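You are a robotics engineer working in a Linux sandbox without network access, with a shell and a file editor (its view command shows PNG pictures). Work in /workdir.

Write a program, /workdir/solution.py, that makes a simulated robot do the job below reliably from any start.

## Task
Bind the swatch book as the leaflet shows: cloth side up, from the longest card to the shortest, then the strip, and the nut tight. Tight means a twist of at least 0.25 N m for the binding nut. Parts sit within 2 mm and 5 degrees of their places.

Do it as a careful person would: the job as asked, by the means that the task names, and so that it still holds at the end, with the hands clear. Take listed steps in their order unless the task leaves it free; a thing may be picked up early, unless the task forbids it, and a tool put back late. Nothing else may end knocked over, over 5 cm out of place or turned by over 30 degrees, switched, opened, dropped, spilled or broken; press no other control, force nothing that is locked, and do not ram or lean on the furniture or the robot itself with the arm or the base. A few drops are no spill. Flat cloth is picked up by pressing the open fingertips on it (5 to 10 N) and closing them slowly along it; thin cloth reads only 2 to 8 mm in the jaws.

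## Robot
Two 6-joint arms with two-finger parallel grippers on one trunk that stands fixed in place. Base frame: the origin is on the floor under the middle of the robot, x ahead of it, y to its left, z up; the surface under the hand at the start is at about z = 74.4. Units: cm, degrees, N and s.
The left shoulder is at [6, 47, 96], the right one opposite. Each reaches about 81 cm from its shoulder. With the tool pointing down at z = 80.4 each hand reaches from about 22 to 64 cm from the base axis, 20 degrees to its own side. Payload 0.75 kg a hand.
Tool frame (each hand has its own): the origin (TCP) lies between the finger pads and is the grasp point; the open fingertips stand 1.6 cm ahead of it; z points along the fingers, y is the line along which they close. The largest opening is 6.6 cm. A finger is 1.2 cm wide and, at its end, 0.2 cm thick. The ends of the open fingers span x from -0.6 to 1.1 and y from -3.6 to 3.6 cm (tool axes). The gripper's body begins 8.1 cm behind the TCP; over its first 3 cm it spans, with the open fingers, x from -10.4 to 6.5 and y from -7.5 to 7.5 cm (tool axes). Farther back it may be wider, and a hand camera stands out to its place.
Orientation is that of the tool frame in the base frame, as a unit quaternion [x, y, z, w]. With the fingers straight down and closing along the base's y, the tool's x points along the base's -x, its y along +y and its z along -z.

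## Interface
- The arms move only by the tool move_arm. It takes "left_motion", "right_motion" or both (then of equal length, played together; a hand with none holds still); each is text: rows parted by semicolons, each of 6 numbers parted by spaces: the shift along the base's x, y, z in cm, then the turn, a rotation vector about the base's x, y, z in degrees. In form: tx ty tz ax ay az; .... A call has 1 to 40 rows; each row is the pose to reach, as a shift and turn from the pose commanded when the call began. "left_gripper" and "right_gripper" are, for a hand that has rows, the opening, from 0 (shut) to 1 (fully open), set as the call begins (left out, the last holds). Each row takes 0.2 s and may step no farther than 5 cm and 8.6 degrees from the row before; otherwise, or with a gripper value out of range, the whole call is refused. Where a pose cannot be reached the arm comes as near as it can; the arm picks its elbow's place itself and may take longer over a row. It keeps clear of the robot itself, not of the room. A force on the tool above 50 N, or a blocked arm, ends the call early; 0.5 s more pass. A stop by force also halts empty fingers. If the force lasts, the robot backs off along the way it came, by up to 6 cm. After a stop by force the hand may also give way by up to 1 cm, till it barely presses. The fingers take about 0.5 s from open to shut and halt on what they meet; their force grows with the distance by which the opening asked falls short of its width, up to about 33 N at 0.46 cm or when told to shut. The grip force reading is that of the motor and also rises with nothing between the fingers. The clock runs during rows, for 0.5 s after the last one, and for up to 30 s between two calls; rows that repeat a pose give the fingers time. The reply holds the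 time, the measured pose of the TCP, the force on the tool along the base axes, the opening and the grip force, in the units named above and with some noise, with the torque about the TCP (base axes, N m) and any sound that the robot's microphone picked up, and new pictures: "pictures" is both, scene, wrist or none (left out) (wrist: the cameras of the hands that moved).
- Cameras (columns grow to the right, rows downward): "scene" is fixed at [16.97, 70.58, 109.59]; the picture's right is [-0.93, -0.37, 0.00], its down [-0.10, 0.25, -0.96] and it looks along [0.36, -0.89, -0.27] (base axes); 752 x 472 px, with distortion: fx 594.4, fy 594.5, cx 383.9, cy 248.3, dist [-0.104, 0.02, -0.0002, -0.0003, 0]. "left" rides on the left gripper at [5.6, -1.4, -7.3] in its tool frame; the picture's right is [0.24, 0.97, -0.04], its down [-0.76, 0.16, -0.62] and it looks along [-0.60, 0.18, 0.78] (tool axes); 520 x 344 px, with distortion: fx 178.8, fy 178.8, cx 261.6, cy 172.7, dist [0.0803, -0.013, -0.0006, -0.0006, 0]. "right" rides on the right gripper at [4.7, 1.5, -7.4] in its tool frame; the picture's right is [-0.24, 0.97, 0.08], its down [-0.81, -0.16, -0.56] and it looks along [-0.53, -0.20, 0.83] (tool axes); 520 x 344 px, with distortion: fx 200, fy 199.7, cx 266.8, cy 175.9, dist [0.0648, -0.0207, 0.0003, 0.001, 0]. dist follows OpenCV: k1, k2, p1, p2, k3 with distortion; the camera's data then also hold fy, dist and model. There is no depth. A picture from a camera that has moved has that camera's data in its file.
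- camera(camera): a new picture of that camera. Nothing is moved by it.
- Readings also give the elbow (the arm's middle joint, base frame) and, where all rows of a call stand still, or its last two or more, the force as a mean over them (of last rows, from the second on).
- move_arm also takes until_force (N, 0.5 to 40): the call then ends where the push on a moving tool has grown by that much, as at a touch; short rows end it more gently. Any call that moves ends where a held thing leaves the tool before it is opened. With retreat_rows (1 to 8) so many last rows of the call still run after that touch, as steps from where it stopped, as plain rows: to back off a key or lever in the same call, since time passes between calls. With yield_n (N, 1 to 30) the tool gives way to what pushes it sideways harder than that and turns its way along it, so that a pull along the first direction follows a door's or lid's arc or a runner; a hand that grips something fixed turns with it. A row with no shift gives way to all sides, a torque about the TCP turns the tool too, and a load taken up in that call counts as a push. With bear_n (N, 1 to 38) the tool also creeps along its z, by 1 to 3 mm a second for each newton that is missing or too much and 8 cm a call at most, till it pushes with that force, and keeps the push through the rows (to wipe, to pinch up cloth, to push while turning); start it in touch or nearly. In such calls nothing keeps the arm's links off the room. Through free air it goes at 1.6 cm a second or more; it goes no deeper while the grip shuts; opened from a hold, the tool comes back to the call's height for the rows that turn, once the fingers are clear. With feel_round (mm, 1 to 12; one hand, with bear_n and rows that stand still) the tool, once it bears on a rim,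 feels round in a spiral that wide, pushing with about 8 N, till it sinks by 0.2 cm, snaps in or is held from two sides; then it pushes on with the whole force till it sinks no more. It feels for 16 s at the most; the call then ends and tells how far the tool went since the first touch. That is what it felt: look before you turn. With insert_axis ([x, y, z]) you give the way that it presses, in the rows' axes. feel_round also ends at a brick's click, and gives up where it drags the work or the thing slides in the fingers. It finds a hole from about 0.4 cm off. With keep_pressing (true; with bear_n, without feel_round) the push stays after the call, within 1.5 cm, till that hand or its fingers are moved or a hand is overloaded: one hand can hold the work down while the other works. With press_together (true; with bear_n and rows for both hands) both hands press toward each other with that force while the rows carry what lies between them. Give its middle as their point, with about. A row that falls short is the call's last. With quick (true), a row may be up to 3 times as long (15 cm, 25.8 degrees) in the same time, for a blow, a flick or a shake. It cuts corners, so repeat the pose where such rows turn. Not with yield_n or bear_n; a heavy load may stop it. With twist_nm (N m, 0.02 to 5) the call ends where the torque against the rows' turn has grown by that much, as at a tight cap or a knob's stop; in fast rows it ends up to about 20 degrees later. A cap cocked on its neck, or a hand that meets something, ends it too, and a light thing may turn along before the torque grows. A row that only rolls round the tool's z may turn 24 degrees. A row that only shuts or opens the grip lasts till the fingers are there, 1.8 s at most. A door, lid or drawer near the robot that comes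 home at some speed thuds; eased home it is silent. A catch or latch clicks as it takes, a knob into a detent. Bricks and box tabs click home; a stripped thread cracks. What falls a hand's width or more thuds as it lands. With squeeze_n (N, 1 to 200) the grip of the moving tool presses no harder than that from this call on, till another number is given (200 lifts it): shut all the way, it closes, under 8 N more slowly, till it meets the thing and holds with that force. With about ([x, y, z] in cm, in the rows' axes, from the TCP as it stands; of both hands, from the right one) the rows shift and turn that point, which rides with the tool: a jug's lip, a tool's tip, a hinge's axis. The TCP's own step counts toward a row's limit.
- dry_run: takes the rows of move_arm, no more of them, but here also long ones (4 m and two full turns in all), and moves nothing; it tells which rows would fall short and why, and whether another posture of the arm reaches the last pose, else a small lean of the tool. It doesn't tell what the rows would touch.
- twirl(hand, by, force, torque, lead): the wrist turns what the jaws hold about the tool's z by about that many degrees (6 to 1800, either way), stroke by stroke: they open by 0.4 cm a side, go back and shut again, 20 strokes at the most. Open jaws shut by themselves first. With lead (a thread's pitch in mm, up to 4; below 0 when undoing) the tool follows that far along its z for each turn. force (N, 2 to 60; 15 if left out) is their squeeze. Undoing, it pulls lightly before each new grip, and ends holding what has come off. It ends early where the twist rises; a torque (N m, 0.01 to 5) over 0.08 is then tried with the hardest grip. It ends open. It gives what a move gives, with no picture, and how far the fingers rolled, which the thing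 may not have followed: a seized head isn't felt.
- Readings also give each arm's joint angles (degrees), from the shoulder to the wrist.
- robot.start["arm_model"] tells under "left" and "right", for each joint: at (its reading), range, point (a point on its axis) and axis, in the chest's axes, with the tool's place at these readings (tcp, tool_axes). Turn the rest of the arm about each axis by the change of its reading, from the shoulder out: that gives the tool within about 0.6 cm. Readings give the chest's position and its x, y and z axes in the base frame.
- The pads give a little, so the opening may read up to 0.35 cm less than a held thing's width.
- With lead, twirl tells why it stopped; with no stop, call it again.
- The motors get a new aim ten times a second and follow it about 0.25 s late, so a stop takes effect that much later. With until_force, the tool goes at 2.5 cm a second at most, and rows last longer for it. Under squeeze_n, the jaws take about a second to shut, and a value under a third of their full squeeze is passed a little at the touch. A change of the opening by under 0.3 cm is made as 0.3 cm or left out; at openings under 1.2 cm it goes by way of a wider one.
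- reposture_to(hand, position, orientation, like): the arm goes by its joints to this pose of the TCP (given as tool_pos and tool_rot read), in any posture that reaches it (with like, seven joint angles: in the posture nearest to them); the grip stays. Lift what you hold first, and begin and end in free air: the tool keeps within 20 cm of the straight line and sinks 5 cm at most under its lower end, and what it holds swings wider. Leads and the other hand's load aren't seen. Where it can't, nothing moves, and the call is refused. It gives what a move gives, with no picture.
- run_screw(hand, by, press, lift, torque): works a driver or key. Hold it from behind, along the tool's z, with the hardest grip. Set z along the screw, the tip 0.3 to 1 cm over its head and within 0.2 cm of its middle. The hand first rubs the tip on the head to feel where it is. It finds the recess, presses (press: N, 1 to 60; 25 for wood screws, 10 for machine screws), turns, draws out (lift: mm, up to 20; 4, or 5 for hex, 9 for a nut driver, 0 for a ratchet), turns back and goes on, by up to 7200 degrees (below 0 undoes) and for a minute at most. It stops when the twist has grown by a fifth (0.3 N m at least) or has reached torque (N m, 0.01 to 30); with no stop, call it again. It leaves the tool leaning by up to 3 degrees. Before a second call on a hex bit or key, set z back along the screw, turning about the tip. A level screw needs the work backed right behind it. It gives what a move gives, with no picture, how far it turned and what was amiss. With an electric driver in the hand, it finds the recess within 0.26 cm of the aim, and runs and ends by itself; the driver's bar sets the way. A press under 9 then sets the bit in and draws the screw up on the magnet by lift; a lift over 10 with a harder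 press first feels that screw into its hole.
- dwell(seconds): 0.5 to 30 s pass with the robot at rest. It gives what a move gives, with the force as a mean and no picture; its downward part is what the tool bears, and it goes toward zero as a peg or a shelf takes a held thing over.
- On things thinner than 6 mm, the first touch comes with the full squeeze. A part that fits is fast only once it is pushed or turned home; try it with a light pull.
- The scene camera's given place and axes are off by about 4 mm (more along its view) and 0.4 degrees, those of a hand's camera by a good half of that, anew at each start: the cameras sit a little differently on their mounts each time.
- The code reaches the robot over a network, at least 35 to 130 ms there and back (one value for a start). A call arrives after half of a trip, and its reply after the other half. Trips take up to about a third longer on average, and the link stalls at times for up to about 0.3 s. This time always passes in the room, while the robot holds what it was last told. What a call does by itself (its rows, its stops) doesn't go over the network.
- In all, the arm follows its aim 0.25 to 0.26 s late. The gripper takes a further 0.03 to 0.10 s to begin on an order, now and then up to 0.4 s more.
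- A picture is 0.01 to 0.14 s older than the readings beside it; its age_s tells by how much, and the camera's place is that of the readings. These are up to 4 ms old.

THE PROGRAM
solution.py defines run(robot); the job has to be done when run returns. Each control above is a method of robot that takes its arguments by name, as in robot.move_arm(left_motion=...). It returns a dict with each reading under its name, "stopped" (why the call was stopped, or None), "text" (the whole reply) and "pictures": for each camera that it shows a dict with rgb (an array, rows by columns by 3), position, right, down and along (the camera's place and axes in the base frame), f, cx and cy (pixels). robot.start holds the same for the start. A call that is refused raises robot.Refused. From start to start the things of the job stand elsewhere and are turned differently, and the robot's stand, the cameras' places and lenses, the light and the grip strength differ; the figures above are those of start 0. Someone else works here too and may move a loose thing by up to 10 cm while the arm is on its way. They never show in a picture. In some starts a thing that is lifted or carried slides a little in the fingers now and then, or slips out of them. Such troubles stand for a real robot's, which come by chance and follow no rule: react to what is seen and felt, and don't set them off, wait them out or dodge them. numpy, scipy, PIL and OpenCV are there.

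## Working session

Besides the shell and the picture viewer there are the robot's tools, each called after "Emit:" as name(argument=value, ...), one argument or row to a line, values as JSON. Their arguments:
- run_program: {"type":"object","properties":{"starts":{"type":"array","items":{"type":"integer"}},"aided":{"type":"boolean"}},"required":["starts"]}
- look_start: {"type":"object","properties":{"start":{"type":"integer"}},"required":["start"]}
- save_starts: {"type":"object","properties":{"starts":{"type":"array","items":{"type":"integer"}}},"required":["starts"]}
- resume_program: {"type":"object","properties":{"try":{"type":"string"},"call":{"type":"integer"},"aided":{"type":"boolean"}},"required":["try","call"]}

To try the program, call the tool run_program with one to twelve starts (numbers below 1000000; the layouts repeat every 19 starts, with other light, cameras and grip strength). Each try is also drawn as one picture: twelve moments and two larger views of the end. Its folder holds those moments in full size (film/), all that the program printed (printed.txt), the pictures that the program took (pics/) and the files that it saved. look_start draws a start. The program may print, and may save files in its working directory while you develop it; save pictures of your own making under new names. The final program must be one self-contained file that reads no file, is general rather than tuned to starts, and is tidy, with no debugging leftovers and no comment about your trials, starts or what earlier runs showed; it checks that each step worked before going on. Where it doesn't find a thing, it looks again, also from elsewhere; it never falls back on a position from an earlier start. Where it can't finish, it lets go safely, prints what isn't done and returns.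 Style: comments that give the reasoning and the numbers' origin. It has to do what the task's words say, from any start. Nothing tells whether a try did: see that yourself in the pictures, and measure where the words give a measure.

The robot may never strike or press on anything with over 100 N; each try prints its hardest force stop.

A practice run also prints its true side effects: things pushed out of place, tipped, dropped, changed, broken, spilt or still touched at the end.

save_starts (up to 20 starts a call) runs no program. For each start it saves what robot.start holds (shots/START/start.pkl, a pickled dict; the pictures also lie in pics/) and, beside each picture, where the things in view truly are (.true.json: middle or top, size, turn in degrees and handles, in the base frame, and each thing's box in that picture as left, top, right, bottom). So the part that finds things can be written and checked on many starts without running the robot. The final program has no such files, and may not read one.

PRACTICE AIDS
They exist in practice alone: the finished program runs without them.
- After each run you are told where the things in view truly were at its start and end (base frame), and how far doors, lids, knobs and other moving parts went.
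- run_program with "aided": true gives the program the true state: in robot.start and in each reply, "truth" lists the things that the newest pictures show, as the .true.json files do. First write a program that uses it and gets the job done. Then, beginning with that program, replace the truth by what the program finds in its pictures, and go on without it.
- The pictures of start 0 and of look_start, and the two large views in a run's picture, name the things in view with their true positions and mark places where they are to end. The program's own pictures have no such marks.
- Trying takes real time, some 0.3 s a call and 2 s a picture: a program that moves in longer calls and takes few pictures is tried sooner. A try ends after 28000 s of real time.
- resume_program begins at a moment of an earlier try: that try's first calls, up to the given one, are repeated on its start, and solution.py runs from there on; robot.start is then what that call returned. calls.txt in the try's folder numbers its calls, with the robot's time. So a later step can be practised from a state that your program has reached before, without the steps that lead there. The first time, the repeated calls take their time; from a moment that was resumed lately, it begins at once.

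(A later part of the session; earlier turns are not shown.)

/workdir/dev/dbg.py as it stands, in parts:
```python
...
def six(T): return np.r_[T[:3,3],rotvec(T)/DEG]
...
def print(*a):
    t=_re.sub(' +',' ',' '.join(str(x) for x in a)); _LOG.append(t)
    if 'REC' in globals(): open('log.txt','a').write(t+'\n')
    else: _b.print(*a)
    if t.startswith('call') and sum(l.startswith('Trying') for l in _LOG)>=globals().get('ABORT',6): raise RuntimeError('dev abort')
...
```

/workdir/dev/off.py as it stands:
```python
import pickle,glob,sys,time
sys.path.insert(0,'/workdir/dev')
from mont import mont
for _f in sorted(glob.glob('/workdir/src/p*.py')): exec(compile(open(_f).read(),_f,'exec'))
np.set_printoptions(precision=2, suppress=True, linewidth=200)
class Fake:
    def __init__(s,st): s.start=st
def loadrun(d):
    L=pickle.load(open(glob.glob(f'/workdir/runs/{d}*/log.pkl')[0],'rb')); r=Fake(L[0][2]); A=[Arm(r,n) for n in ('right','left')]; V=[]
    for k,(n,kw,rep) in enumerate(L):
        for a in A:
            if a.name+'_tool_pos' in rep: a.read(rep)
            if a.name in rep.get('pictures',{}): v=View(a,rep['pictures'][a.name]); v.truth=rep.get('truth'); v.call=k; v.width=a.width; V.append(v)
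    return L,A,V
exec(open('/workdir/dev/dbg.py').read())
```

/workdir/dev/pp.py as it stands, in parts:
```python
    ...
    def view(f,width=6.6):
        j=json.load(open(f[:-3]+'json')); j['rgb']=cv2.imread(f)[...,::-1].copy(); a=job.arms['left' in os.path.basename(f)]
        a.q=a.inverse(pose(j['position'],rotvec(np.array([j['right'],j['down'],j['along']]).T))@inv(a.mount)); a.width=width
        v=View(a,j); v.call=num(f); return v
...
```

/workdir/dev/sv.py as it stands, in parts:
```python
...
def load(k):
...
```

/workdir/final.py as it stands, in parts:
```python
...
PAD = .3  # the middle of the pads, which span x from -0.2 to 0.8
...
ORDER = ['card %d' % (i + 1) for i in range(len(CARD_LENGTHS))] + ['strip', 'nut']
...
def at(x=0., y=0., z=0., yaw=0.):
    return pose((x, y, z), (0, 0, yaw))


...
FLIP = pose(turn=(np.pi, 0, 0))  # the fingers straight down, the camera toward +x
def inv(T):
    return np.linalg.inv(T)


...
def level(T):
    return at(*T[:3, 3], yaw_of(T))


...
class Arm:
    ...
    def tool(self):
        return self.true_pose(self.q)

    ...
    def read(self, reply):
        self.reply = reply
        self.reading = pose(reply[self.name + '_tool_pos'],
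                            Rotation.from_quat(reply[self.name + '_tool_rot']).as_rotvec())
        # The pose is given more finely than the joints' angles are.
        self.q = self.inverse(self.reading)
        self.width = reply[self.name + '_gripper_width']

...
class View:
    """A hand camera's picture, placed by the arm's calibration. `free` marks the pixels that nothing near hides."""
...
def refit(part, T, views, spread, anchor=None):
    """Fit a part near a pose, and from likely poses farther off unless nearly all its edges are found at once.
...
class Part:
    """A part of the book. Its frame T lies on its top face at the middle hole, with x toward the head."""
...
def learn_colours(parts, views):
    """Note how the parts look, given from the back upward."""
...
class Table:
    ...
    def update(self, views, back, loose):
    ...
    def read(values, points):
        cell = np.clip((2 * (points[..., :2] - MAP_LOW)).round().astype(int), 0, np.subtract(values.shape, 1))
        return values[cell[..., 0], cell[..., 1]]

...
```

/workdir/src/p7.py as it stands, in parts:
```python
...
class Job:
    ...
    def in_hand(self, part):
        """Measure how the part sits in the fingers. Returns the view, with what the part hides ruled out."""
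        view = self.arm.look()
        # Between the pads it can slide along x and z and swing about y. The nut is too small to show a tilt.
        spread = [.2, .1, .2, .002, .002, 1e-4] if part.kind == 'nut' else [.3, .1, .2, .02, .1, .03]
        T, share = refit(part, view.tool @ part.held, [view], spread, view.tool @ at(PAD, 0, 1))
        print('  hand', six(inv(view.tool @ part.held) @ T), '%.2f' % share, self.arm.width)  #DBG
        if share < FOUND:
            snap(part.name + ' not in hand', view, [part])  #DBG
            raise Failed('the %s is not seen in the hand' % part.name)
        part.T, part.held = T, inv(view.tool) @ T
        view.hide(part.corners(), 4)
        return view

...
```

```bash
cd /workdir/dev && cat > a75.py <<'E'
from rp import *
from builtins import print
D=[x for f in sorted(glob.glob('/workdir/v/nh_*.pkl')) for x in pickle.load(open(f,'rb'))]
def mk(d): v=View.__new__(View); v.__dict__.update(d); return v
R={}
OPT=[(.2,.2),(.2,.02),(.05,.05),(.03,.03),(.02,.02)]
for d,s,H0,VV,tz in D:
    nut=Part('nut',s,None); V=[mk(x) for x in VV][:3]; row=[]
    for o in OPT:
      for slide in (0,.5,.9):
        H=H0; sh=[]
        for i,v in enumerate(V):
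            if i==1: H=inv(v.tool)@at(z=slide)@v.tool@H
            T,share=refit(nut,v.tool@H,[v],[o[i>0],.1,.2,.002,.002,1e-4],level(v.tool@at(PAD,0,1)@FLIP)); H=inv(v.tool)@T; sh.append(share)
        R.setdefault((o,slide),[]).append(np.r_[(H-H0)[:3,3],min(sh)])
      row.append(R[o,0][-1][[0,2,3]])
    print(d,*row)
for k,r in R.items(): r=np.array(r); print(k,r.mean(0),r.std(0),np.abs(r).max(0)[:3],r[:,3].min().round(2))
E
time python3 a75.py
```

```text
031_start15 [ 0.18 -0.26  0.77] [ 0.03 -0.01  0.76] [ 0.12 -0.14  0.71] [ 0.07 -0.07  0.71] [ 0.05 -0.05  0.7 ]
031_start16 [ 0.05 -0.02  0.63] [0.02 0.02 0.63] [0.03 0.01 0.62] [ 0.16 -0.19  0.62] [ 0.06 -0.03  0.61]
031_start3 [ 0.09 -0.11  0.57] [ 0.14 -0.19  0.57] [0.02 0.02 0.56] [ 0.12 -0.16  0.58] [0.   0.04 0.57]
032_start58 [ 0.12 -0.11  0.65] [ 0.08 -0.05  0.66] [ 0.08 -0.05  0.65] [ 0.05 -0.01  0.62] [ 0.06 -0.03  0.62]
032_start59 [-0.09  0.07  0.74] [-0.05  0.01  0.74] [-0.07  0.06  0.82] [-0.11  0.12  0.78] [-0.09  0.07  0.78]
032_start62 [ 0.17 -0.19  0.77] [ 0.13 -0.12  0.77] [ 0.18 -0.2   0.76] [ 0.16 -0.16  0.76] [ 0.14 -0.12  0.66]
032_start65 [ 0.   -0.13  0.62] [-0.05 -0.04  0.62] [-0.01 -0.12  0.57] [ 0.04 -0.21  0.72] [ 0.08 -0.25  0.6 ]
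032_start67 [ 0.04 -0.11  0.73] [ 0.01 -0.07  0.73] [ 0.02 -0.09  0.73] [ 0.01 -0.06  0.73] [ 0.   -0.05  0.73]
034_start59 [-0.04  0.03  0.78] [-0.03  0.03  0.78] [-0.02  0.01  0.78] [-0.01 -0.01  0.76] [-0.01 -0.02  0.76]
038_start75 [ 0.59 -0.49  0.65] [ 0.57 -0.48  0.65] [0.02 0.18 0.51] [0.01 0.2  0.5 ] [0.   0.21 0.46]
038_start75 [-0.07  0.02  0.77] [-0.08  0.04  0.77] [-0.05 -0.01  0.77] [-0.02 -0.04  0.74] [-0.01 -0.05  0.77]
038_start75 [ 0.03 -0.01  0.55] [-0.01  0.04  0.5 ] [ 0.05 -0.05  0.55] [0.01 0.01 0.51] [0.   0.02 0.51]
038_start76 [0.11 0.13 0.52] [0.14 0.08 0.52] [0.1  0.15 0.44] [0.15 0.07 0.57] [0.05 0.23 0.57]
038_start78 [ 0.09 -0.21  0.62] [ 0.09 -0.21  0.66] [ 0.03 -0.13  0.64] [ 0.14 -0.28  0.7 ] [ 0.09 -0.2   0.62]
038_start79 [-0.96  1.19  0.55] [ 0.03 -0.04  0.55] [ 0.09 -0.13  0.62] [-0.01  0.03  0.62] [ 0.01 -0.02  0.54]
043_start72 [ 0.02 -0.06  0.77] [ 0.07 -0.15  0.77] [ 0.1  -0.18  0.77] [ 0.07 -0.13  0.77] [ 0.03 -0.09  0.77]
043_start75 [ 0.04 -0.12  0.64] [-0.02 -0.03  0.64] [ 0.01 -0.08  0.64] [ 0.   -0.07  0.64] [ 0.   -0.06  0.64]
043_start80 [ 0.03 -0.1   0.63] [-0.01 -0.04  0.63] [ 0.01 -0.07  0.64] [ 0.02 -0.08  0.7 ] [ 0.07 -0.16  0.7 ]
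044_start81 [-0.05 -0.25  0.61] [-0.1  -0.2   0.61] [-0.02 -0.32  0.65] [ 0.08 -0.45  0.59] [ 0.05 -0.42  0.61]
044_start84 [-0.02 -0.    0.59] [-0.02  0.    0.59] [-0.02 -0.01  0.59] [-0.07  0.07  0.66] [ 0.   -0.04  0.67]
047_start92 [ 0.08 -0.09  0.55] [0.02 0.01 0.52] [0.04 0.   0.54] [ 0.11 -0.13  0.58] [ 0.05 -0.04  0.57]
047_start92 [ 0.06 -0.07  0.68] [ 0.03 -0.03  0.72] [ 0.02 -0.02  0.68] [ 0.01 -0.    0.68] [0.01 0.   0.68]
047_start93 [0.07 0.03 0.75] [0.02 0.11 0.73] [0.03 0.09 0.72] [0.02 0.1  0.7 ] [0.   0.13 0.74]
((0.2, 0.2), 0) [ 0.02  0.06 -0.04  0.66] [0.25 0.12 0.29 0.08] [0.96 0.33 1.19] 0.52
((0.2, 0.2), 0.5) [ 0.08  0.07 -0.12  0.66] [0.24 0.13 0.33 0.08] [0.89 0.32 1.38] 0.52
((0.2, 0.2), 0.9) [ 0.09  0.08 -0.14  0.66] [0.15 0.11 0.2  0.08] [0.54 0.32 0.86] 0.52
((0.2, 0.02), 0) [ 0.04  0.06 -0.06  0.66] [0.13 0.12 0.12 0.09] [0.57 0.32 0.48] 0.5
((0.2, 0.02), 0.5) [ 0.05  0.06 -0.06  0.65] [0.12 0.11 0.12 0.08] [0.53 0.31 0.41] 0.52
((0.2, 0.02), 0.9) [ 0.06  0.07 -0.08  0.66] [0.14 0.12 0.13 0.08] [0.58 0.35 0.49] 0.52
((0.05, 0.05), 0) [ 0.03  0.06 -0.05  0.65] [0.06 0.11 0.11 0.09] [0.18 0.33 0.32] 0.44
((0.05, 0.05), 0.5) [ 0.05  0.06 -0.07  0.65] [0.09 0.12 0.13 0.1 ] [0.33 0.35 0.33] 0.44
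((0.05, 0.05), 0.9) [ 0.04  0.07 -0.05  0.65] [0.1  0.11 0.09 0.09] [0.39 0.33 0.19] 0.44
((0.03, 0.03), 0) [ 0.04  0.06 -0.06  0.66] [0.07 0.12 0.14 0.08] [0.16 0.34 0.45] 0.5
((0.03, 0.03), 0.5) [ 0.03  0.06 -0.04  0.66] [0.07 0.12 0.14 0.08] [0.15 0.35 0.33] 0.48
((0.03, 0.03), 0.9) [ 0.02  0.06 -0.03  0.67] [0.07 0.11 0.15 0.08] [0.19 0.31 0.32] 0.51
((0.02, 0.02), 0) [ 0.03  0.06 -0.04  0.65] [0.04 0.11 0.14 0.09] [0.14 0.33 0.42] 0.46
((0.02, 0.02), 0.5) [ 0.04  0.07 -0.05  0.66] [0.06 0.13 0.15 0.08] [0.15 0.35 0.38] 0.46
((0.02, 0.02), 0.9) [ 0.03  0.06 -0.04  0.65] [0.05 0.12 0.12 0.09] [0.14 0.32 0.32] 0.46
real	0m40.240s
user	0m35.709s
sys	0m4.426s
```

```bash
cd /workdir/dev && sed -e 's/^OPT=.*/OPT=[(.06,.06),(.05,.05),(.04,.04),(.03,.03)]/' -e 's/\[o\[i>0\],.1,.2,.002,.002,1e-4\],level(v.tool@at(PAD,0,1)@FLIP))/[o[0],o[0],.2,.002,.002,1e-4])/' -e 's/^    print(d,\*row)//' a75.py > a76.py && python3 a76.py; grep -n -A6 "^def level\|^def yaw_of" ../src/p1.py; grep -n -A28 "^def ending_costs" ../src/p6.py
```

```text
((0.06, 0.06), 0) [ 0.08  0.07 -0.12  0.65] [0.16 0.12 0.22 0.08] [0.59 0.33 0.91] 0.49
((0.06, 0.06), 0.5) [ 0.08  0.07 -0.11  0.65] [0.16 0.11 0.22 0.08] [0.59 0.34 0.85] 0.49
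((0.06, 0.06), 0.9) [ 0.07  0.06 -0.1   0.65] [0.12 0.11 0.14 0.09] [0.5  0.32 0.36] 0.49
((0.05, 0.05), 0) [ 0.07  0.07 -0.09  0.64] [0.13 0.1  0.16 0.09] [0.55 0.32 0.45] 0.43
((0.05, 0.05), 0.5) [ 0.06  0.06 -0.07  0.63] [0.13 0.11 0.16 0.09] [0.54 0.32 0.42] 0.43
((0.05, 0.05), 0.9) [ 0.06  0.06 -0.08  0.63] [0.13 0.12 0.14 0.09] [0.55 0.3  0.43] 0.43
((0.04, 0.04), 0) [ 0.03  0.07 -0.05  0.64] [0.09 0.11 0.16 0.09] [0.21 0.3  0.42] 0.49
((0.04, 0.04), 0.5) [ 0.06  0.06 -0.1   0.64] [0.14 0.11 0.26 0.08] [0.55 0.33 0.99] 0.49
((0.04, 0.04), 0.9) [ 0.02  0.06 -0.02  0.65] [0.1  0.11 0.19 0.09] [0.28 0.3  0.61] 0.49
((0.03, 0.03), 0) [ 0.05  0.05 -0.06  0.61] [0.09 0.11 0.13 0.12] [0.35 0.3  0.32] 0.3
((0.03, 0.03), 0.5) [ 0.06  0.06 -0.09  0.61] [0.09 0.11 0.16 0.13] [0.32 0.3  0.5 ] 0.3
((0.03, 0.03), 0.9) [ 0.05  0.05 -0.07  0.6 ] [0.09 0.1  0.16 0.11] [0.33 0.25 0.46] 0.29
111:def yaw_of(T):
112-    return np.arctan2(-T[0, 1], T[1, 1])
113-
114-
115-def tilt_of(T):
116-    return np.arccos(np.clip(T[..., 2, 2], -1, 1))
117-
--
123:def level(T):
124-    return at(*T[:3, 3], yaw_of(T))
125-
126-
127-def squared(T):
128-    """A lying part's tilt is measured to about 3 degrees: less than 4 is taken as none."""
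129-    return level(T) if tilt_of(T) < 4 * DEG else T
246:def ending_costs(routes, back):
247-    """Costs of bringing a part onto the post, by (seat, arm, grasp). The nut is then turned on to its next seat."""
248-    costs = routes.effort(back.T @ at(z=back.stack - POST_HEIGHT * back.scale) @ seats(routes.part, back), [])
249-    return np.maximum(costs, np.roll(costs, 1, 0)) if routes.part.kind == 'nut' else costs
250-
251-
252-def work_place(back, loose, arms, table):
253-    """Where the back should lie so that the whole job costs least."""
254-    own = Routes(back, loose, arms, table)
255-    routes = [Routes(part, [other for other in loose if other is not part], arms, table) for part in loose]
256-    places = np.r_[back.T[None], own.places]
257-    either = np.max([upright_strain(arm, places) for arm in arms], 0)
258-    fixed = (np.minimum(screwing_cost(back, places, *arms, table), screwing_cost(back, places, *arms[::-1], table))
259-             + np.r_[0, tightness(table.clearance(back, own.places, loose))])
260-    # Planning all routes is slow, so it is done only for the present place and the 30 that promise most.
261-    totals = {}
262-    for k in {0, *np.argsort(fixed + np.minimum(either, 4))[:30]}:
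263-        moved = Part('back', back.scale, places[k])
264-        costs = [r.best(ending_costs(r, moved), [moved] + loose[i + 1:])[0] for i, r in enumerate(routes)]
265-        totals[k] = sum(costs) + fixed[k] + (k and own.best(own.effort(places[k][None], []), loose)[0] + REGRASP)
266-    return places[min(totals, key=totals.get)]
```

```bash
cd /workdir && cp -r src v/src_047 && python3 - <<'E'
p='src/p7.py'; s=open(p).read()
old=s[s.index("        # Between the pads it can slide along x and z and swing about y."):s.index("        print('  hand', six(")]
new='''        # Between the pads it can slide along x and z and swing about y.
        spread, pads = [.3, .1, .2, .02, .1, .03], view.tool @ at(PAD, 0, 1)
        if part.kind == 'nut':
            # It is too small to show its tilt or its distance, so it is taken to slide the way that its weight pulls.
            spread, pads = [.03, .1, .2, .002, .002, 1e-4], level(pads)
        T, share = refit(part, view.tool @ part.held, [view], spread, pads)
'''
open(p,'w').write(s.replace(old,new))
E
sh dev/final.sh; cat dev/t_loc.py; sed -n '/^def head_colour/,$p' src/p5.py
```

```text
undefined set() unused {'_'}
1873 final.py
from sv import *
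snap=lambda *a:None
rng=np.random.default_rng(1)
for k in map(int,sys.argv[1:]):
    A,V,T,P=load(k); z=np.median(P[:,2])
    for a in A: balance_colours(a,[v for v in V if v.arm is a],z-2)
    parts={n:Part(*p) for n,p in pickle.load(open('/workdir/v/found_%d.pkl'%k,'rb')).items()}
    for p in parts.values(): p.colour=np.median(consensus(V,apply(p.T,[[x*p.tail,y*p.half,0] for x in (.5,.7) for y in (-.3,.3)])),0)
    job=Job.__new__(Job); job.back=parts['back']; job.loose={n:parts[n] for n in ORDER}; job.table=Table(V,job.back,list(job.loose.values()))
    T0={n:p.T for n,p in parts.items()}; out=[]
    import off; off.print=lambda *a:None; off.snap=snap
    for mode in (0,1):
        if mode:
            for n,p in parts.items(): a=rng.uniform(0,7); p.T=at(*rng.uniform(2,10)*np.array([np.cos(a),np.sin(a)]))@T0[n]
            parts['card 3'].T=T0['card 1']; parts['card 4'].T=T0['card 6']; parts['strip'].T=T0['card 5']
        t0=time.time(); m=job.locate(V)
        out.append(([p.name for p in m],[n for n,p in parts.items() if p not in m and (norm((p.T-T0[n])[:3,3])>.4 or p.kind=='card' and p.T[:3,0]@T0[n][:3,0]<.99)],'%.0fs'%(time.time()-t0)))
    _b=__import__('builtins'); _b.print(k,out)
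def head_colour(T, views):
    return np.median(consensus(views, apply(T, [[x, y, 0] for x in (-.7, .7) for y in (-1, 1)])), 0)


def is_white(T, views):
    """Whether the face round a row of holes is a card's white head. The strip has the same outline, but is brown."""
    red, _, blue = head_colour(T, views)
    return blue > .86 * red and blue > .5 * TABLE_GREY


def identify(kind, T, eye, scale, views):
    """What a sighting may be, as a list of (merit, part). A card may point either way from its holes."""
    part, near = Part('nut' if kind == 'nut' else 'strip', scale, T), nearest_views(views, T[:3, 3])
    part.T = along_ray(part, T, eye, near)
    spread = [.3, .3, .3, .03, .03, .1, 1e-5]
    options = [(0, part)]
    if kind == 'plate' and is_white(part.T, near):
        options = []
        for turn in (0, np.pi):
            card = Part('card', scale, part.T @ at(yaw=turn), min(CARD_LENGTHS))
            T = level(fit(card.T, card.edges, near, spread, (4, 3, 2))[0])
            scores = length_scores(T, scale, views)
            options.append((scores.max() / 10, Part('card', scale, T, CARD_LENGTHS[scores.argmax()])))
    found = []
    for score, part in options:
        T, _, share = fit(part.T, part.edges, near, spread, (4, 3, 2, 2))
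        part.T = squared(T)
        part.share = share  #DBG
        if share + score > .5:
            found.append((share + score, part))
    return found


def find_parts(views, z, scale):
    """The loose parts in these views, by name. Each name and each place goes to its best claimant."""
    found, parts = [], {}
    for kind, T, eye in all_sightings(views, z, scale):
        if not any(on_ray(part.T, T, eye) and merit > .7 for merit, part in found):
            found += identify(kind, T, eye, scale, views)
    for merit, part in sorted(found, key=lambda f: -f[0]):
        if part.name not in parts and all(norm(part.T[:3, 3] - p.T[:3, 3]) > 2.2 * scale for p in parts.values()):
            parts[part.name] = part
            part.merit = merit  #DBG
    return parts


def colour_of(part, T, views):
    """The colour of a part toward its tail."""
    spots = [[x * part.tail, y * part.half, 0] for x in (.5, .7) for y in (-.3, .3)]
    return np.median(consensus(views, apply(T, spots)), 0)


def learn_colours(parts, views):
    """Note how the parts look, given from the back upward."""
    for part in parts:
        part.colour = colour_of(part, part.T, views)
        # Cream cloth has about 0.9 of the head's light in its weakest channel; the next palest has up to 0.75.
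        part.pale = np.all(part.colour > .81 * head_colour(part.T, views))
    for lower, upper in zip(parts, parts[1:]):
        upper.under = lower.colour


def unlikeness(colours, colour):
    """0 for the same colour, about 1 for clearly another. Shadows change the brightness, so the hue counts more."""
    ratio = np.log((colours + 20) / (colour + 20))
    return 2 * norm(ratio - .7 * ratio.mean(-1, keepdims=True))


def is_itself(part, T, views):
    """Whether what fits a part's edges at a pose is not some other part with the same head, such as the book's top."""
    if part.kind == 'card':
        own, other = unlikeness(np.array([part.colour, part.under]), colour_of(part, T, views))
        # The two most alike cloths, grey and purple, are 0.4 apart.
        return own < min(1.2, other + .2) and CARD_LENGTHS[length_scores(T, part.scale, views).argmax()] == part.length
    return part.kind != 'strip' or not is_white(T, views)


def doubt(nut, T, views):
    """What to take off a nut's share of edges, since its outline is much the same on either face.

    An upright nut's top is plain: from the hole outward its light varies by 0.05, but by up to 0.25 over a collar.
    """
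    if fallen(T):
        return .1
    spokes = apply(T, np.linspace(.55, .95, 7)[:, None, None] * circle([0, 0, 0], nut.scale, ANY)[:, :3])
    changes = [np.percentile(np.ptp(np.log(view.colours(spokes)[..., 0] + 15), axis=0), 70) for view in views]
    return min(np.median(changes), .25) - .05


def faces(nut, T):
    """The poses of a nut about the same middle as T: upright, on its top, and on its rim in twelve directions."""
    middle, yaw = at(z=NUT_MIDDLE * nut.scale), np.arctan2(T[1, 2], T[0, 2])
    return [at(*(T @ inv(middle))[:3, 3], yaw + turn * DEG) @ pitch(tilt * DEG) @ middle
            for turn, tilt in [(0, 0), (0, 180)] + [(turn, 90) for turn in range(0, 360, 30)]]


def best_match(part, guesses, views, taken, least):
    """The best fit of a part from these poses, with at least this share of edges and not at a taken place, or None."""
    fits = []
    for T in guesses:
        near = nearest_views(views, T[:3, 3], 4)
        if len(near) > 1:
            if fallen(T):  # a nut's knurls and shadow offer many false edges
                T, share = refit(part, T, near, [.2, .2, .1, .03, .03, .1])
            else:
                T, _, share = fit(T, part.edges, near, [.3, .3, .3, .1, .1, .1, 1e-5], (8, 5, 3, 2, 2))
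            fits.append((T, share - (doubt(part, T, near[:3]) if part.kind == 'nut' else 0)))
    for T, share in sorted(fits, key=lambda f: -f[1]):
        part.share = share  #DBG
        if share > least and all(norm((T - P)[:3, 3]) > 1 for P in taken) and is_itself(part, T, views):
            return squared(T)
    return None


def sighted_poses(part, seen, views, taken):
    """The poses that sightings leave open for a part that was dropped or moved. It may lie askew on something."""
    sighted = []
    for kind, T, eye in seen:
        if (kind == 'nut') == (part.kind == 'nut') and not any(on_ray(P, T, eye) for P in sighted + taken):
            sighted.append(along_ray(part, T, eye, nearest_views(views, T[:3, 3])))
    if part.kind == 'nut':
        return [P for T in sighted[:20] for P in faces(part, T)]
    turns = (0, np.pi) if part.kind == 'card' else (0,)
    tilts = [(0, 0), (0, .15), (0, -.15), (0, .3), (0, -.3), (.25, 0), (-.25, 0)]
    return [T @ at(yaw=turn) @ pose(turn=(*tilt, 0)) for T in sighted[:20] for turn in turns for tilt in tilts]


def rolled_poses(nut, views, z):
    """On its rim the nut shows no hole. It may be at the few spots that are brassier than the table z round them."""
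    points = grid(MAP_LOW, MAP_HIGH, z + nut.half, 2)
    brass = blur(brassiness(consensus(views, points)), 1)
    around = np.percentile([shifted(brass, 2 * p) for p in circle([0, 0, 0], 2 * nut.half, ANY)[:, :2]], 70, 0)
    return [T for cell in peaks(brass - around, 4, .1)[:5] for T in faces(nut, at(*points[cell]) @ at(z=NUT_MIDDLE))]


def find_book(book, views, z):
    """The pose of the back with whatever layers are on it, or None. They are known by the row of their colours."""
    if not book.layers:
        found = find_back(views, z)
        return found.T if found else None
    points, parts = grid(MAP_LOW, MAP_HIGH, z, 2), [book] + book.layers
    unlike = [np.minimum(unlikeness(consensus(views, points + [0, 0, part.height]), part.colour), 1) for part in parts]
    marks = np.array([[x, y, 0] for x in np.arange(book.tail + .6, book.head) for y in (-2, 0, 2)])
    tops = np.max([i * (part.gap(marks, np.eye(4)) < 0) for i, part in enumerate(parts)], 0)
    yaws = np.arange(0, 360, 5) * DEG
    scores = 1 - np.array([np.mean([shifted(unlike[top], 2 * p[:2]) for top, p in zip(tops, turned)], 0)
                           for turned in (apply(at(yaw=yaw), marks) for yaw in yaws)])
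    fits = [(None, FOUND)]
    # Things are moved by up to 10 cm, and a turn may carry the post as far again.
    for cell in peaks(scores.max(0) * (norm(points - book.T[:3, 3]) < 20), 3, .2)[:5]:
        near = nearest_views(views, points[cell], 4)
        if near:
            fits.append(refit(book, at(*points[cell], yaws[scores.argmax(0)[cell]]), near, LYING))
            print('  book %.2f %.2f' % (scores.max(0)[cell], fits[-1][1]), six(fits[-1][0]))  #DBG
    return max(fits, key=lambda f: f[1])[0]
```

```bash
cd /workdir/dev && python3 - <<'E'
s=open('t_loc.py').read().split('\n')
s=[("    learn_colours([parts['back']]+[parts[n] for n in ORDER],V)" if l.strip().startswith('for p in parts.values(): p.colour') else l) for l in s]
open('t_loc.py','w').write('\n'.join(s).replace("_b.print(k,out)","_b.print(k,out,[n for n,p in parts.items() if p.kind=='card' and p.pale])"))
E
time (seq 0 18 | OMP_NUM_THREADS=1 OPENBLAS_NUM_THREADS=1 timeout 570 xargs -P2 -I{} sh -c 'python3 t_loc.py {} 2>&1 | tail -1'); cd ..; cp final.py solution.py; cp final.py v/final_048.py
```

```text
0 [([], [], '3s'), ([], [], '86s')] ['card 2']
1 [([], [], '3s'), ([], [], '97s')] ['card 2']
2 [([], [], '3s'), ([], [], '91s')] ['card 2']
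3 [([], [], '3s'), ([], [], '94s')] ['card 2']
4 [([], [], '3s'), ([], [], '97s')] ['card 2']
5 [([], [], '3s'), ([], [], '95s')] ['card 2']
7 [([], [], '3s'), ([], [], '82s')] ['card 2']
6 [([], [], '3s'), ([], [], '97s')] ['card 2']
8 [([], [], '3s'), ([], [], '85s')] ['card 2']
9 [([], [], '4s'), ([], [], '88s')] ['card 2']
real	9m30.014s
user	15m4.150s
sys	0m5.659s
```

```bash
cd /workdir; pgrep -af t_loc.py; cmp final.py solution.py && echo same; grep -c "DBG" solution.py
```

```text
same
0
```

Emit:
run_program(
  starts=[94,95,96,97,98],
)

```text
start 94: the program ran to its end; ended at 922 s after 644 calls; force stops 0; side effects: none; picture: runs/048_start94/film.png
truly, at the start (base frame, cm): swatch book back middle [32.5, -0.9, 75.3], turned 87.0 degrees; green satin swatch middle [48.5, -18.1, 75.0], turned 86.0 degrees; cream cotton swatch middle [29.3, 20.6, 75.0], turned 95.0 degrees; red satin swatch middle [50.0, -27.6, 75.0], turned 81.0 degrees; grey wool swatch middle [34.3, -25.7, 75.0], turned 80.0 degrees; purple lining swatch middle [45.6, 21.4, 75.0], turned -92.0 degrees; black crepe swatch middle [32.7, -17.0, 75.0], turned -103.0 degrees; binding strip middle [43.0, 12.8, 75.3], turned -84.0 degrees; binding nut middle [51.8, 5.0, 73.9], turned 95.0 degrees; card rest middle [36.7, 16.5, 74.0], turned -84.0 degrees; card rest middle [42.8, -22.2, 74.0], turned -94.0 degrees; jar lid middle [40.6, 34.0, 74.3], turned -130.0 degrees; orange tray middle [34.9, -43.5, 74.3], turned -104.0 degrees; nozzle slider middle [28.7, 38.6, 74.5], turned -43.0 degrees; chalk jar middle [36.2, 44.3, 75.6], turned -64.0 degrees; puffer bulb middle [42.9, 45.3, 76.0], turned -37.0 degrees
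truly, at the end (base frame, cm): swatch book back middle [33.8, -2.9, 75.3], turned 133.0 degrees; green satin swatch middle [33.6, -3.1, 73.8], turned 133.0 degrees; cream cotton swatch middle [32.7, -3.9, 74.1], turned 133.0 degrees; red satin swatch middle [32.0, -4.6, 74.4], turned 133.0 degrees; grey wool swatch middle [31.2, -5.4, 74.8], turned 132.0 degrees; purple lining swatch middle [30.5, -6.1, 75.1], turned 133.0 degrees; black crepe swatch middle [29.7, -6.8, 75.4], turned 133.0 degrees; binding strip middle [28.1, -8.2, 76.0], turned 133.0 degrees; binding nut middle [28.1, -8.2, 77.1], turned -138.0 degrees; nozzle slider middle [28.7, 38.6, 74.5], turned -43.0 degrees; chalk jar middle [36.2, 44.3, 75.6], turned -64.0 degrees; orange tray middle [34.9, -43.5, 74.3], turned -104.0 degrees; jar lid middle [40.6, 34.0, 74.3], turned -130.0 degrees; puffer bulb middle [42.9, 45.3, 76.0], turned -37.0 degrees; card rest middle [36.7, 16.5, 74.0], turned -84.0 degrees; card rest middle [42.8, -22.2, 74.0], turned -94.0 degrees
Trying again: the strip is not where it was
The swatch book is bound.

start 95: the program ran to its end; ended at 1095 s after 735 calls; force stops 0; side effects: none; picture: runs/048_start95/film.png
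truly, at the start (base frame, cm): swatch book back middle [48.1, -1.4, 76.6], turned -94.0 degrees; green satin swatch middle [55.0, -11.3, 76.3], turned -87.0 degrees; cream cotton swatch middle [43.7, 16.6, 76.3], turned 85.0 degrees; red satin swatch middle [57.8, -19.5, 76.3], turned 102.0 degrees; grey wool swatch middle [43.6, -19.8, 76.3], turned -87.0 degrees; purple lining swatch middle [58.8, 16.5, 76.3], turned -73.0 degrees; black crepe swatch middle [41.1, -11.3, 76.3], turned 97.0 degrees; binding strip middle [55.3, 7.7, 76.5], turned -88.0 degrees; binding nut middle [45.9, -27.9, 75.1], turned -15.0 degrees; card rest middle [50.6, -15.6, 75.3], turned -87.0 degrees; card rest middle [50.0, 11.9, 75.3], turned -88.0 degrees; orange tray middle [56.3, -37.5, 75.7], turned -29.0 degrees; jar lid middle [52.8, 33.7, 75.6], turned -106.0 degrees; nozzle slider middle [39.9, 43.7, 75.8], turned -78.0 degrees; tension nut middle [46.4, -60.9, 75.2], turned -57.0 degrees; bobbin winder middle [60.3, -58.5, 79.6], turned -122.0 degrees
truly, at the end (base frame, cm): swatch book back middle [46.1, -0.5, 76.6], turned 87.0 degrees; green satin swatch middle [45.8, -0.4, 75.1], turned 87.0 degrees; cream cotton swatch middle [44.8, -0.3, 75.4], turned 87.0 degrees; red satin swatch middle [43.7, -0.4, 75.7], turned 87.0 degrees; grey wool swatch middle [42.7, -0.3, 76.0], turned 87.0 degrees; purple lining swatch middle [41.7, -0.3, 76.3], turned 87.0 degrees; black crepe swatch middle [40.7, -0.2, 76.6], turned 87.0 degrees; binding strip middle [38.7, -0.1, 77.2], turned -93.0 degrees; binding nut middle [38.6, -0.1, 78.3], turned 72.0 degrees; jar lid middle [52.8, 33.7, 75.6], turned -106.0 degrees; card rest middle [50.6, -15.6, 75.3], turned -87.0 degrees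; orange tray middle [56.3, -37.5, 75.7], turned -29.0 degrees; card rest middle [50.0, 11.9, 75.3], turned -88.0 degrees; tension nut middle [46.4, -60.9, 75.2], turned -57.0 degrees
Trying again: the nut is not where it was
The swatch book is bound.

start 96: the program ran to its end; ended at 743 s after 531 calls; force stops 0; side effects: none; picture: runs/048_start96/film.png
truly, at the start (base frame, cm): swatch book back middle [37.5, -3.2, 75.7], turned 109.0 degrees; green satin swatch middle [49.1, 22.1, 75.5], turned 98.0 degrees; cream cotton swatch middle [39.9, -18.1, 75.5], turned 98.0 degrees; red satin swatch middle [51.3, 14.2, 75.5], turned 98.0 degrees; grey wool swatch middle [35.5, 13.6, 75.5], turned 79.0 degrees; purple lining swatch middle [55.0, -16.1, 75.5], turned 103.0 degrees; black crepe swatch middle [33.3, 22.1, 75.5], turned 76.0 degrees; binding strip middle [51.5, -25.6, 75.7], turned -118.0 degrees; binding nut middle [46.0, -21.3, 74.8], turned 179.0 degrees; card rest middle [47.0, -21.5, 74.5], turned -82.0 degrees; orange tray middle [45.3, -41.8, 74.8], turned -45.0 degrees; card rest middle [43.8, 17.8, 74.5], turned -89.0 degrees; leaflet middle [75.9, -10.5, 86.7], turned -91.0 degrees; nozzle slider middle [33.0, 38.7, 74.9], turned -111.0 degrees; jar lid middle [46.4, 34.8, 74.8], turned -78.0 degrees
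truly, at the end (base frame, cm): swatch book back middle [37.1, -3.3, 75.7], turned 108.0 degrees; green satin swatch middle [36.9, -3.4, 74.3], turned 107.0 degrees; cream cotton swatch middle [35.9, -3.8, 74.5], turned 106.0 degrees; red satin swatch middle [35.0, -4.1, 74.8], turned 106.0 degrees; grey wool swatch middle [34.0, -4.3, 75.1], turned 107.0 degrees; purple lining swatch middle [33.1, -4.6, 75.4], turned 107.0 degrees; black crepe swatch middle [32.2, -4.9, 75.7], turned 107.0 degrees; binding strip middle [30.4, -5.5, 76.2], turned -73.0 degrees; binding nut middle [30.3, -5.4, 77.3], turned -35.0 degrees; nozzle slider middle [33.0, 38.7, 74.9], turned -111.0 degrees; jar lid middle [46.4, 34.8, 74.8], turned -78.0 degrees; chalk jar middle [44.0, 47.1, 76.0], turned -59.0 degrees; orange tray middle [45.3, -41.8, 74.8], turned -45.0 degrees; card rest middle [43.9, 17.7, 74.5], turned -89.0 degrees; tension nut middle [29.9, -59.3, 74.4], turned -140.0 degrees; card rest middle [47.0, -21.5, 74.5], turned -82.0 degrees
The swatch book is bound.

start 97: the program ran to its end; ended at 897 s after 636 calls; force stops 0; side effects: none; picture: runs/048_start97/film.png
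truly, at the start (base frame, cm): swatch book back middle [47.7, 6.1, 75.8], turned -104.0 degrees; green satin swatch middle [47.1, 30.4, 75.6], turned 86.0 degrees; cream cotton swatch middle [34.3, -0.5, 75.6], turned -118.0 degrees; red satin swatch middle [48.5, 21.4, 75.6], turned -94.0 degrees; grey wool swatch middle [33.6, 22.6, 75.6], turned -91.0 degrees; purple lining swatch middle [48.6, -5.8, 75.6], turned 53.0 degrees; black crepe swatch middle [32.5, 31.9, 75.6], turned 94.0 degrees; binding strip middle [39.7, -11.6, 75.9], turned 0.0 degrees; binding nut middle [52.0, -18.3, 74.5], turned 145.0 degrees; card rest middle [38.4, -7.3, 74.6], turned -110.0 degrees; card rest middle [41.6, 26.6, 74.6], turned -94.0 degrees; orange tray middle [36.4, -32.8, 75.1], turned -84.0 degrees
truly, at the end (base frame, cm): swatch book back middle [40.0, 7.5, 75.8], turned 64.0 degrees; green satin swatch middle [39.8, 7.8, 74.4], turned 65.0 degrees; cream cotton swatch middle [38.9, 8.2, 74.7], turned 65.0 degrees; red satin swatch middle [38.0, 8.5, 75.0], turned 65.0 degrees; grey wool swatch middle [37.2, 9.0, 75.3], turned 65.0 degrees; purple lining swatch middle [36.3, 9.4, 75.6], turned 65.0 degrees; black crepe swatch middle [35.4, 9.8, 75.9], turned 64.0 degrees; binding strip middle [33.7, 10.6, 76.4], turned 64.0 degrees; binding nut middle [33.6, 10.6, 77.5], turned 3.0 degrees; tension nut middle [23.2, -46.4, 74.5], turned -94.0 degrees; orange tray middle [36.4, -32.8, 75.1], turned -84.0 degrees; card rest middle [41.6, 26.6, 74.6], turned -94.0 degrees; jar lid middle [44.6, 47.4, 75.0], turned -113.0 degrees; bobbin winder middle [37.5, -56.5, 78.7], turned -48.0 degrees; nozzle slider middle [37.4, 56.3, 75.2], turned -57.0 degrees; chalk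 jar middle [48.8, 52.7, 76.3], turned -89.0 degrees
The swatch book is bound.

start 98: the program ran to its end; ended at 993 s after 711 calls; force stops 0; side effects: none; picture: runs/048_start98/film.png
truly, at the start (base frame, cm): swatch book back middle [51.6, 4.0, 75.2], turned -92.0 degrees; green satin swatch middle [57.8, 23.4, 74.8], turned -114.0 degrees; cream cotton swatch middle [40.3, -10.6, 74.8], turned 79.0 degrees; red satin swatch middle [58.0, 14.0, 74.8], turned -112.0 degrees; grey wool swatch middle [43.3, 17.5, 74.8], turned 88.0 degrees; purple lining swatch middle [56.4, -11.9, 74.8], turned -90.0 degrees; black crepe swatch middle [43.5, 26.6, 74.8], turned 84.0 degrees; binding strip middle [50.2, -20.7, 75.0], turned 81.0 degrees; binding nut middle [36.6, -18.5, 75.4], turned 123.0 degrees; card rest middle [51.9, 20.2, 73.8], turned -104.0 degrees; jar lid middle [57.0, 36.4, 74.2], turned -57.0 degrees; chalk jar middle [54.5, 44.1, 75.4], turned -90.0 degrees; card rest middle [46.5, -15.5, 73.8], turned -96.0 degrees; nozzle slider middle [46.5, 49.6, 74.3], turned -134.0 degrees; puffer bulb middle [65.8, 45.8, 75.8], turned -50.0 degrees; orange tray middle [37.8, -38.9, 74.3], turned -95.0 degrees
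truly, at the end (base frame, cm): swatch book back middle [42.0, 4.6, 75.2], turned 120.0 degrees; green satin swatch middle [41.8, 4.2, 73.7], turned 118.0 degrees; cream cotton swatch middle [40.8, 3.9, 74.0], turned 120.0 degrees; red satin swatch middle [39.9, 3.3, 74.3], turned 119.0 degrees; grey wool swatch middle [39.1, 2.8, 74.6], turned 119.0 degrees; purple lining swatch middle [38.1, 2.3, 74.9], turned 119.0 degrees; black crepe swatch middle [37.2, 1.8, 75.2], turned 119.0 degrees; binding strip middle [35.4, 0.8, 75.8], turned 119.0 degrees; binding nut middle [35.4, 0.8, 76.9], turned -16.0 degrees; orange tray middle [37.8, -38.9, 74.3], turned -95.0 degrees; tension nut middle [33.0, -49.4, 73.8], turned -134.0 degrees; nozzle slider middle [46.5, 49.6, 74.3], turned -134.0 degrees; card rest middle [46.5, -15.5, 73.8], turned -96.0 degrees; card rest middle [51.9, 20.2, 73.8], turned -104.0 degrees; chalk jar middle [54.5, 44.1, 75.4], turned -90.0 degrees; jar lid middle [57.0, 36.4, 74.2], turned -57.0 degrees
The swatch book is bound.
```

```bash
cd /workdir; ls runs/048_start94; tail -30 runs/048_start94/calls.txt | cut -c1-260; ls runs/048_start94/pics | tail -4; cat runs/048_start94/pics/$(ls runs/048_start94/pics | grep json | tail -1) | head -c 900
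```

```text
calls.txt
film
film.png
pics
printed.txt
solution.py
615 879.8 s move_arm
616 880.5 s move_arm
617 881.8 s move_arm
618 882.6 s move_arm
619 883.6 s move_arm
620 884.4 s move_arm
621 885.5 s move_arm
622 886.4 s move_arm
623 887.1 s move_arm
624 888.4 s move_arm
625 889.1 s move_arm
626 890.0 s move_arm
627 890.9 s move_arm
628 891.7 s move_arm
629 892.8 s move_arm
630 894.0 s move_arm
631 895.5 s move_arm
632 897.9 s move_arm
633 900.2 s move_arm
634 902.6 s move_arm
635 904.9 s move_arm
636 906.9 s move_arm
637 909.4 s move_arm
638 911.6 s move_arm
639 913.7 s move_arm
640 916.1 s move_arm
641 916.8 s move_arm
642 918.2 s move_arm
643 918.9 s move_arm
644 922.1 s move_arm
693_right.json
693_right.png
695_right.json
695_right.png
{"position": [24.61, -13.65, 91.28], "right": [-0.6738, 0.7379, 0.0395], "down": [0.5683, 0.4834, 0.6659], "along": [0.4723, 0.4711, -0.745], "f": 159.2, "cx": 263.1, "cy": 165.7, "fy": 159.0, "dist": [0.0828, -0.0158, -0.001, 0.0002, 0], "model": "radial", "age_s": 0.022}
```

View /workdir/runs/048_start94/film.png

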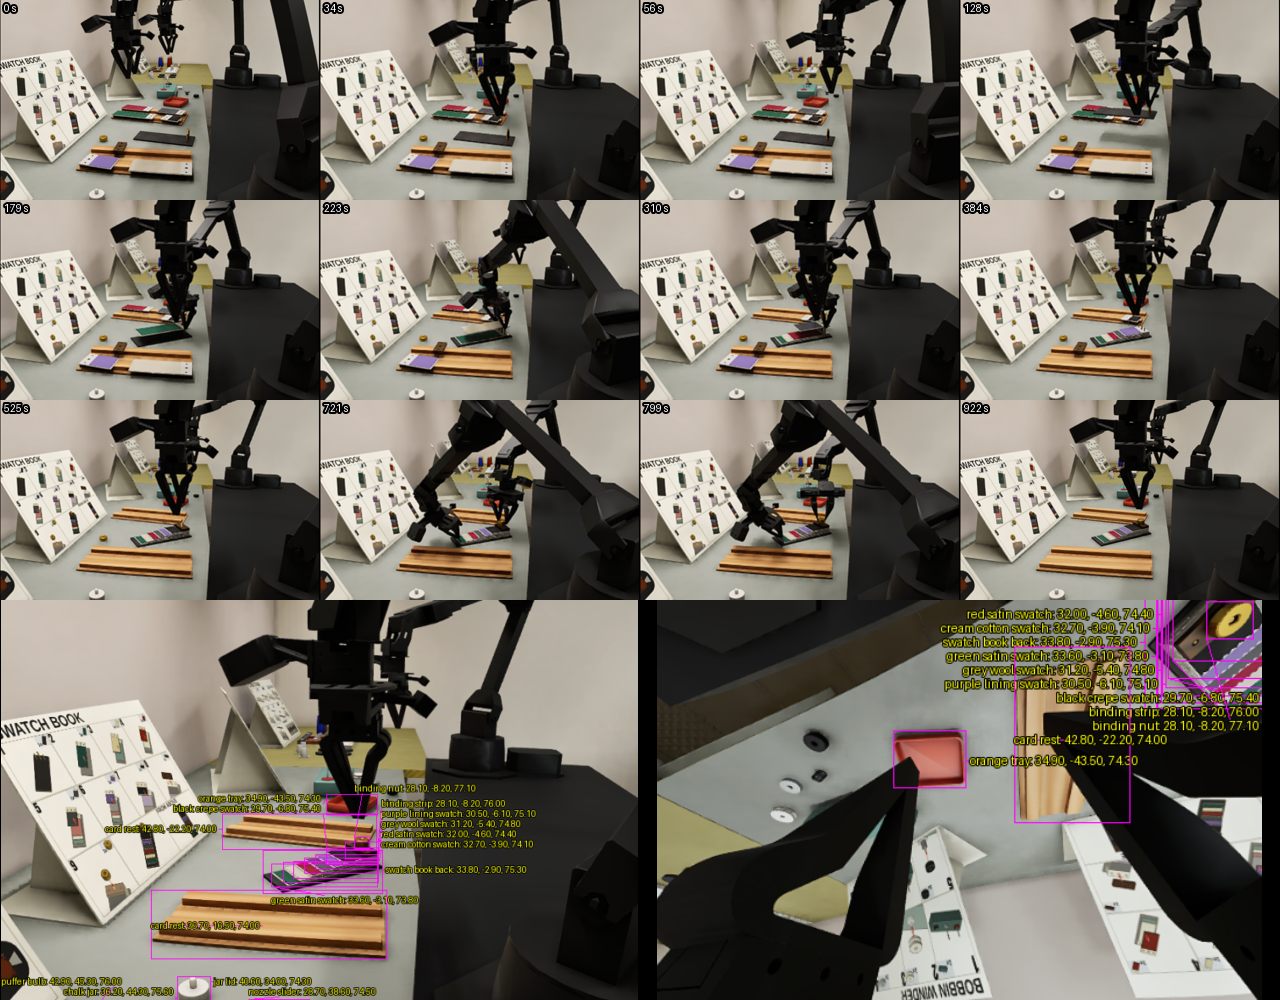

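```bash
cd /workdir/dev; cat pm.py; python3 - <<'E'
import glob,json
for r in ('048_start94','048_start95'):
    out=[]
    for f in sorted(glob.glob(f'/workdir/runs/{r}/pics/*.json')):
        n=f.split('/')[-1][:-5]
        if int(n[:3])>270 and int(n[:3])<560: p=json.load(open(f))['position']; out.append('%s%s(%d,%d,%d)'%(n[:3],n[4],*p))
    print(r,' '.join(out))
E
```

```text
# pm.py RUN lo hi [maxz] : montage of the program's own pictures
import glob,cv2,numpy as np,json,os,sys
num=lambda f:int(os.path.basename(f).split('_')[0]); fs=sorted(glob.glob('/workdir/runs/%s/pics/*.png'%sys.argv[1]),key=num)
ims=[]
for f in fs:
    j=json.load(open(f[:-3]+'json'))
    if int(sys.argv[2])<=num(f)<=int(sys.argv[3]) and j['position'][2]<float((sys.argv+[999])[4]):
        im=cv2.imread(f)[:300,100:440]; im=np.ascontiguousarray(im); cv2.putText(im,'%s z%.1f'%(os.path.basename(f)[:5],j['position'][2]),(5,290),0,.7,(0,255,255),2); ims.append(im)
print(len(ims)); ims=ims[:20]; ims+=[ims[0]*0]*(-len(ims)%5)
cv2.imwrite('/workdir/v/a.png',np.vstack([np.hstack(ims[i:i+5]) for i in range(0,len(ims),5)]))
048_start94 272l(24,-8,84) 277l(24,-8,88) 279l(22,-4,89) 288r(38,-18,89) 290r(38,-18,86) 292r(38,-18,84) 297r(38,-18,88) 304r(26,-5,88) 306r(25,-6,86) 311r(24,-7,85) 317r(24,-6,89) 319r(22,-11,90) 327l(47,13,89) 329l(47,13,87) 332l(47,13,85) 338l(47,13,88) 346l(27,-6,89) 348l(25,-7,87) 356l(24,-9,86) 359l(25,-7,87) 367l(23,-9,85) 372l(23,-9,89) 375l(21,-4,90) 384r(17,-15,93) 386r(12,-4,93) 388r(19,-2,93) 390r(23,-12,93) 392r(21,-35,103) 395r(35,-37,103) 397r(42,-25,101) 399r(39,-11,100) 401r(31,0,101) 403r(18,-9,101) 405r(34,-7,93) 407r(34,-20,95) 409r(44,-22,96) 416l(20,35,102) 418l(34,37,103) 420l(42,25,101) 422l(39,11,100) 424l(30,0,101) 426l(19,9,101) 428l(35,7,93) 431l(35,21,96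) 433l(44,22,96) 441l(53,3,89) 443l(53,3,86) 445l(52,3,84) 452l(52,3,87) 460l(48,6,88) 469l(52,4,88) 471l(52,4,85) 473l(52,4,83) 480l(52,4,87) 484l(35,-2,89) 486l(34,-4,88) 491l(32,-4,86) 494l(32,-7,87) 502l(26,-3,91) 504l(23,1,92) 508l(40,3,87) 519r(30,-2,88) 528r(30,-2,86) 537r(30,-3,86) 547r(31,-4,86) 554r(31,-3,86)
048_start95 275r(52,-21,90) 277r(52,-21,87) 279r(52,-21,85) 284r(52,-21,89) 292r(37,-1,90) 294r(35,-1,88) 301r(33,-2,86) 306r(33,-2,90) 308r(31,-6,91) 317l(58,17,90) 319l(58,18,87) 321l(59,17,86) 327l(58,17,89) 331l(56,27,88) 339l(63,27,88) 341l(63,27,86) 343l(63,27,84) 349l(63,28,87) 357l(36,-2,90) 359l(34,-4,88) 368l(32,-3,86) 373l(32,-3,90) 375l(30,1,90) 381r(34,-10,91) 383r(34,-11,88) 385r(34,-10,86) 391r(35,-10,90) 395r(37,-1,89) 397r(35,-1,88) 404r(33,-1,87) 409r(33,-2,91) 412r(31,-6,92) 420l(58,9,92) 422l(58,9,88) 424l(58,9,87) 429l(58,9,90) 434l(44,0,90) 436l(42,0,88) 441l(40,-1,86) 445l(40,-1,91) 447l(37,3,92) 457r(50,-29,89) 459r(51,-29,86) 471r(31,-29,94) 473r(34,-17,94) 475r(41,-20,94) 477r(38,-30,94) 480r(20,-34,103) 482r(34,-36,103) 484r(42,-24,102) 486r(39,-10,101) 488r(31,0,102) 490r(19,-9,101) 492r(36,-7,93) 494r(34,-21,96) 496r(44,-23,96) 503l(21,34,103) 505l(35,37,103) 507l(42,25,102) 509l(39,10,100) 511l(31,0,101) 513l(19,9,101) 515l(35,7,94) 517l(34,20,96) 519l(44,23,96) 529r(47,-33,89) 531r(47,-32,86) 533r(47,-32,85) 538r(47,-32,88) 544r(38,-6,90) 546r(36,-6,88) 554r(34,-7,87) 557r(33,-4,88)
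```

```bash
cd /workdir/dev; cat pp.py; python3 - <<'E'
import cv2,numpy as np
F=['048_start94/pics/372_left','048_start94/pics/375_left','048_start95/pics/457_right','048_start95/pics/459_right']
I=[cv2.resize(cv2.imread(f'/workdir/runs/{f}.png'),None,fx=1.5,fy=1.5,interpolation=cv2.INTER_CUBIC) for f in F]
cv2.imwrite('/workdir/v/a.png',np.vstack([np.hstack(I[:2]),np.hstack(I[2:])]))
E
```

```text
# rebuild a job and its views from the pics of a run without log.pkl (needs shots/START/start.pkl)
from rp import *
import json
def rebuild(run):
    st=pickle.load(open('/workdir/shots/%s/start.pkl'%run.split('start')[1],'rb')); r=Fake(st); r.log=[]; job=Job(r)
    num=lambda f:int(os.path.basename(f).split('_')[0]); fs=[f for f in sorted(glob.glob('/workdir/runs/%s/pics/*t.png'%run),key=num) if num(f)>0]
    def view(f,width=6.6):
        j=json.load(open(f[:-3]+'json')); j['rgb']=cv2.imread(f)[...,::-1].copy(); a=job.arms['left' in os.path.basename(f)]
        a.q=a.inverse(pose(j['position'],rotvec(np.array([j['right'],j['down'],j['along']]).T))@inv(a.mount)); a.width=width
        v=View(a,j); v.call=num(f); return v
    first=[(a.q,a.width) for a in job.arms]
    for a in job.arms: a.reposture=lambda T:0
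    job.survey=lambda shift=0:[view(f) for f in fs[:18]]
    job.set_up()
    return job,lambda lo,hi,width=6.6:[view(f,width) for f in fs if lo<=num(f)<=hi]
```

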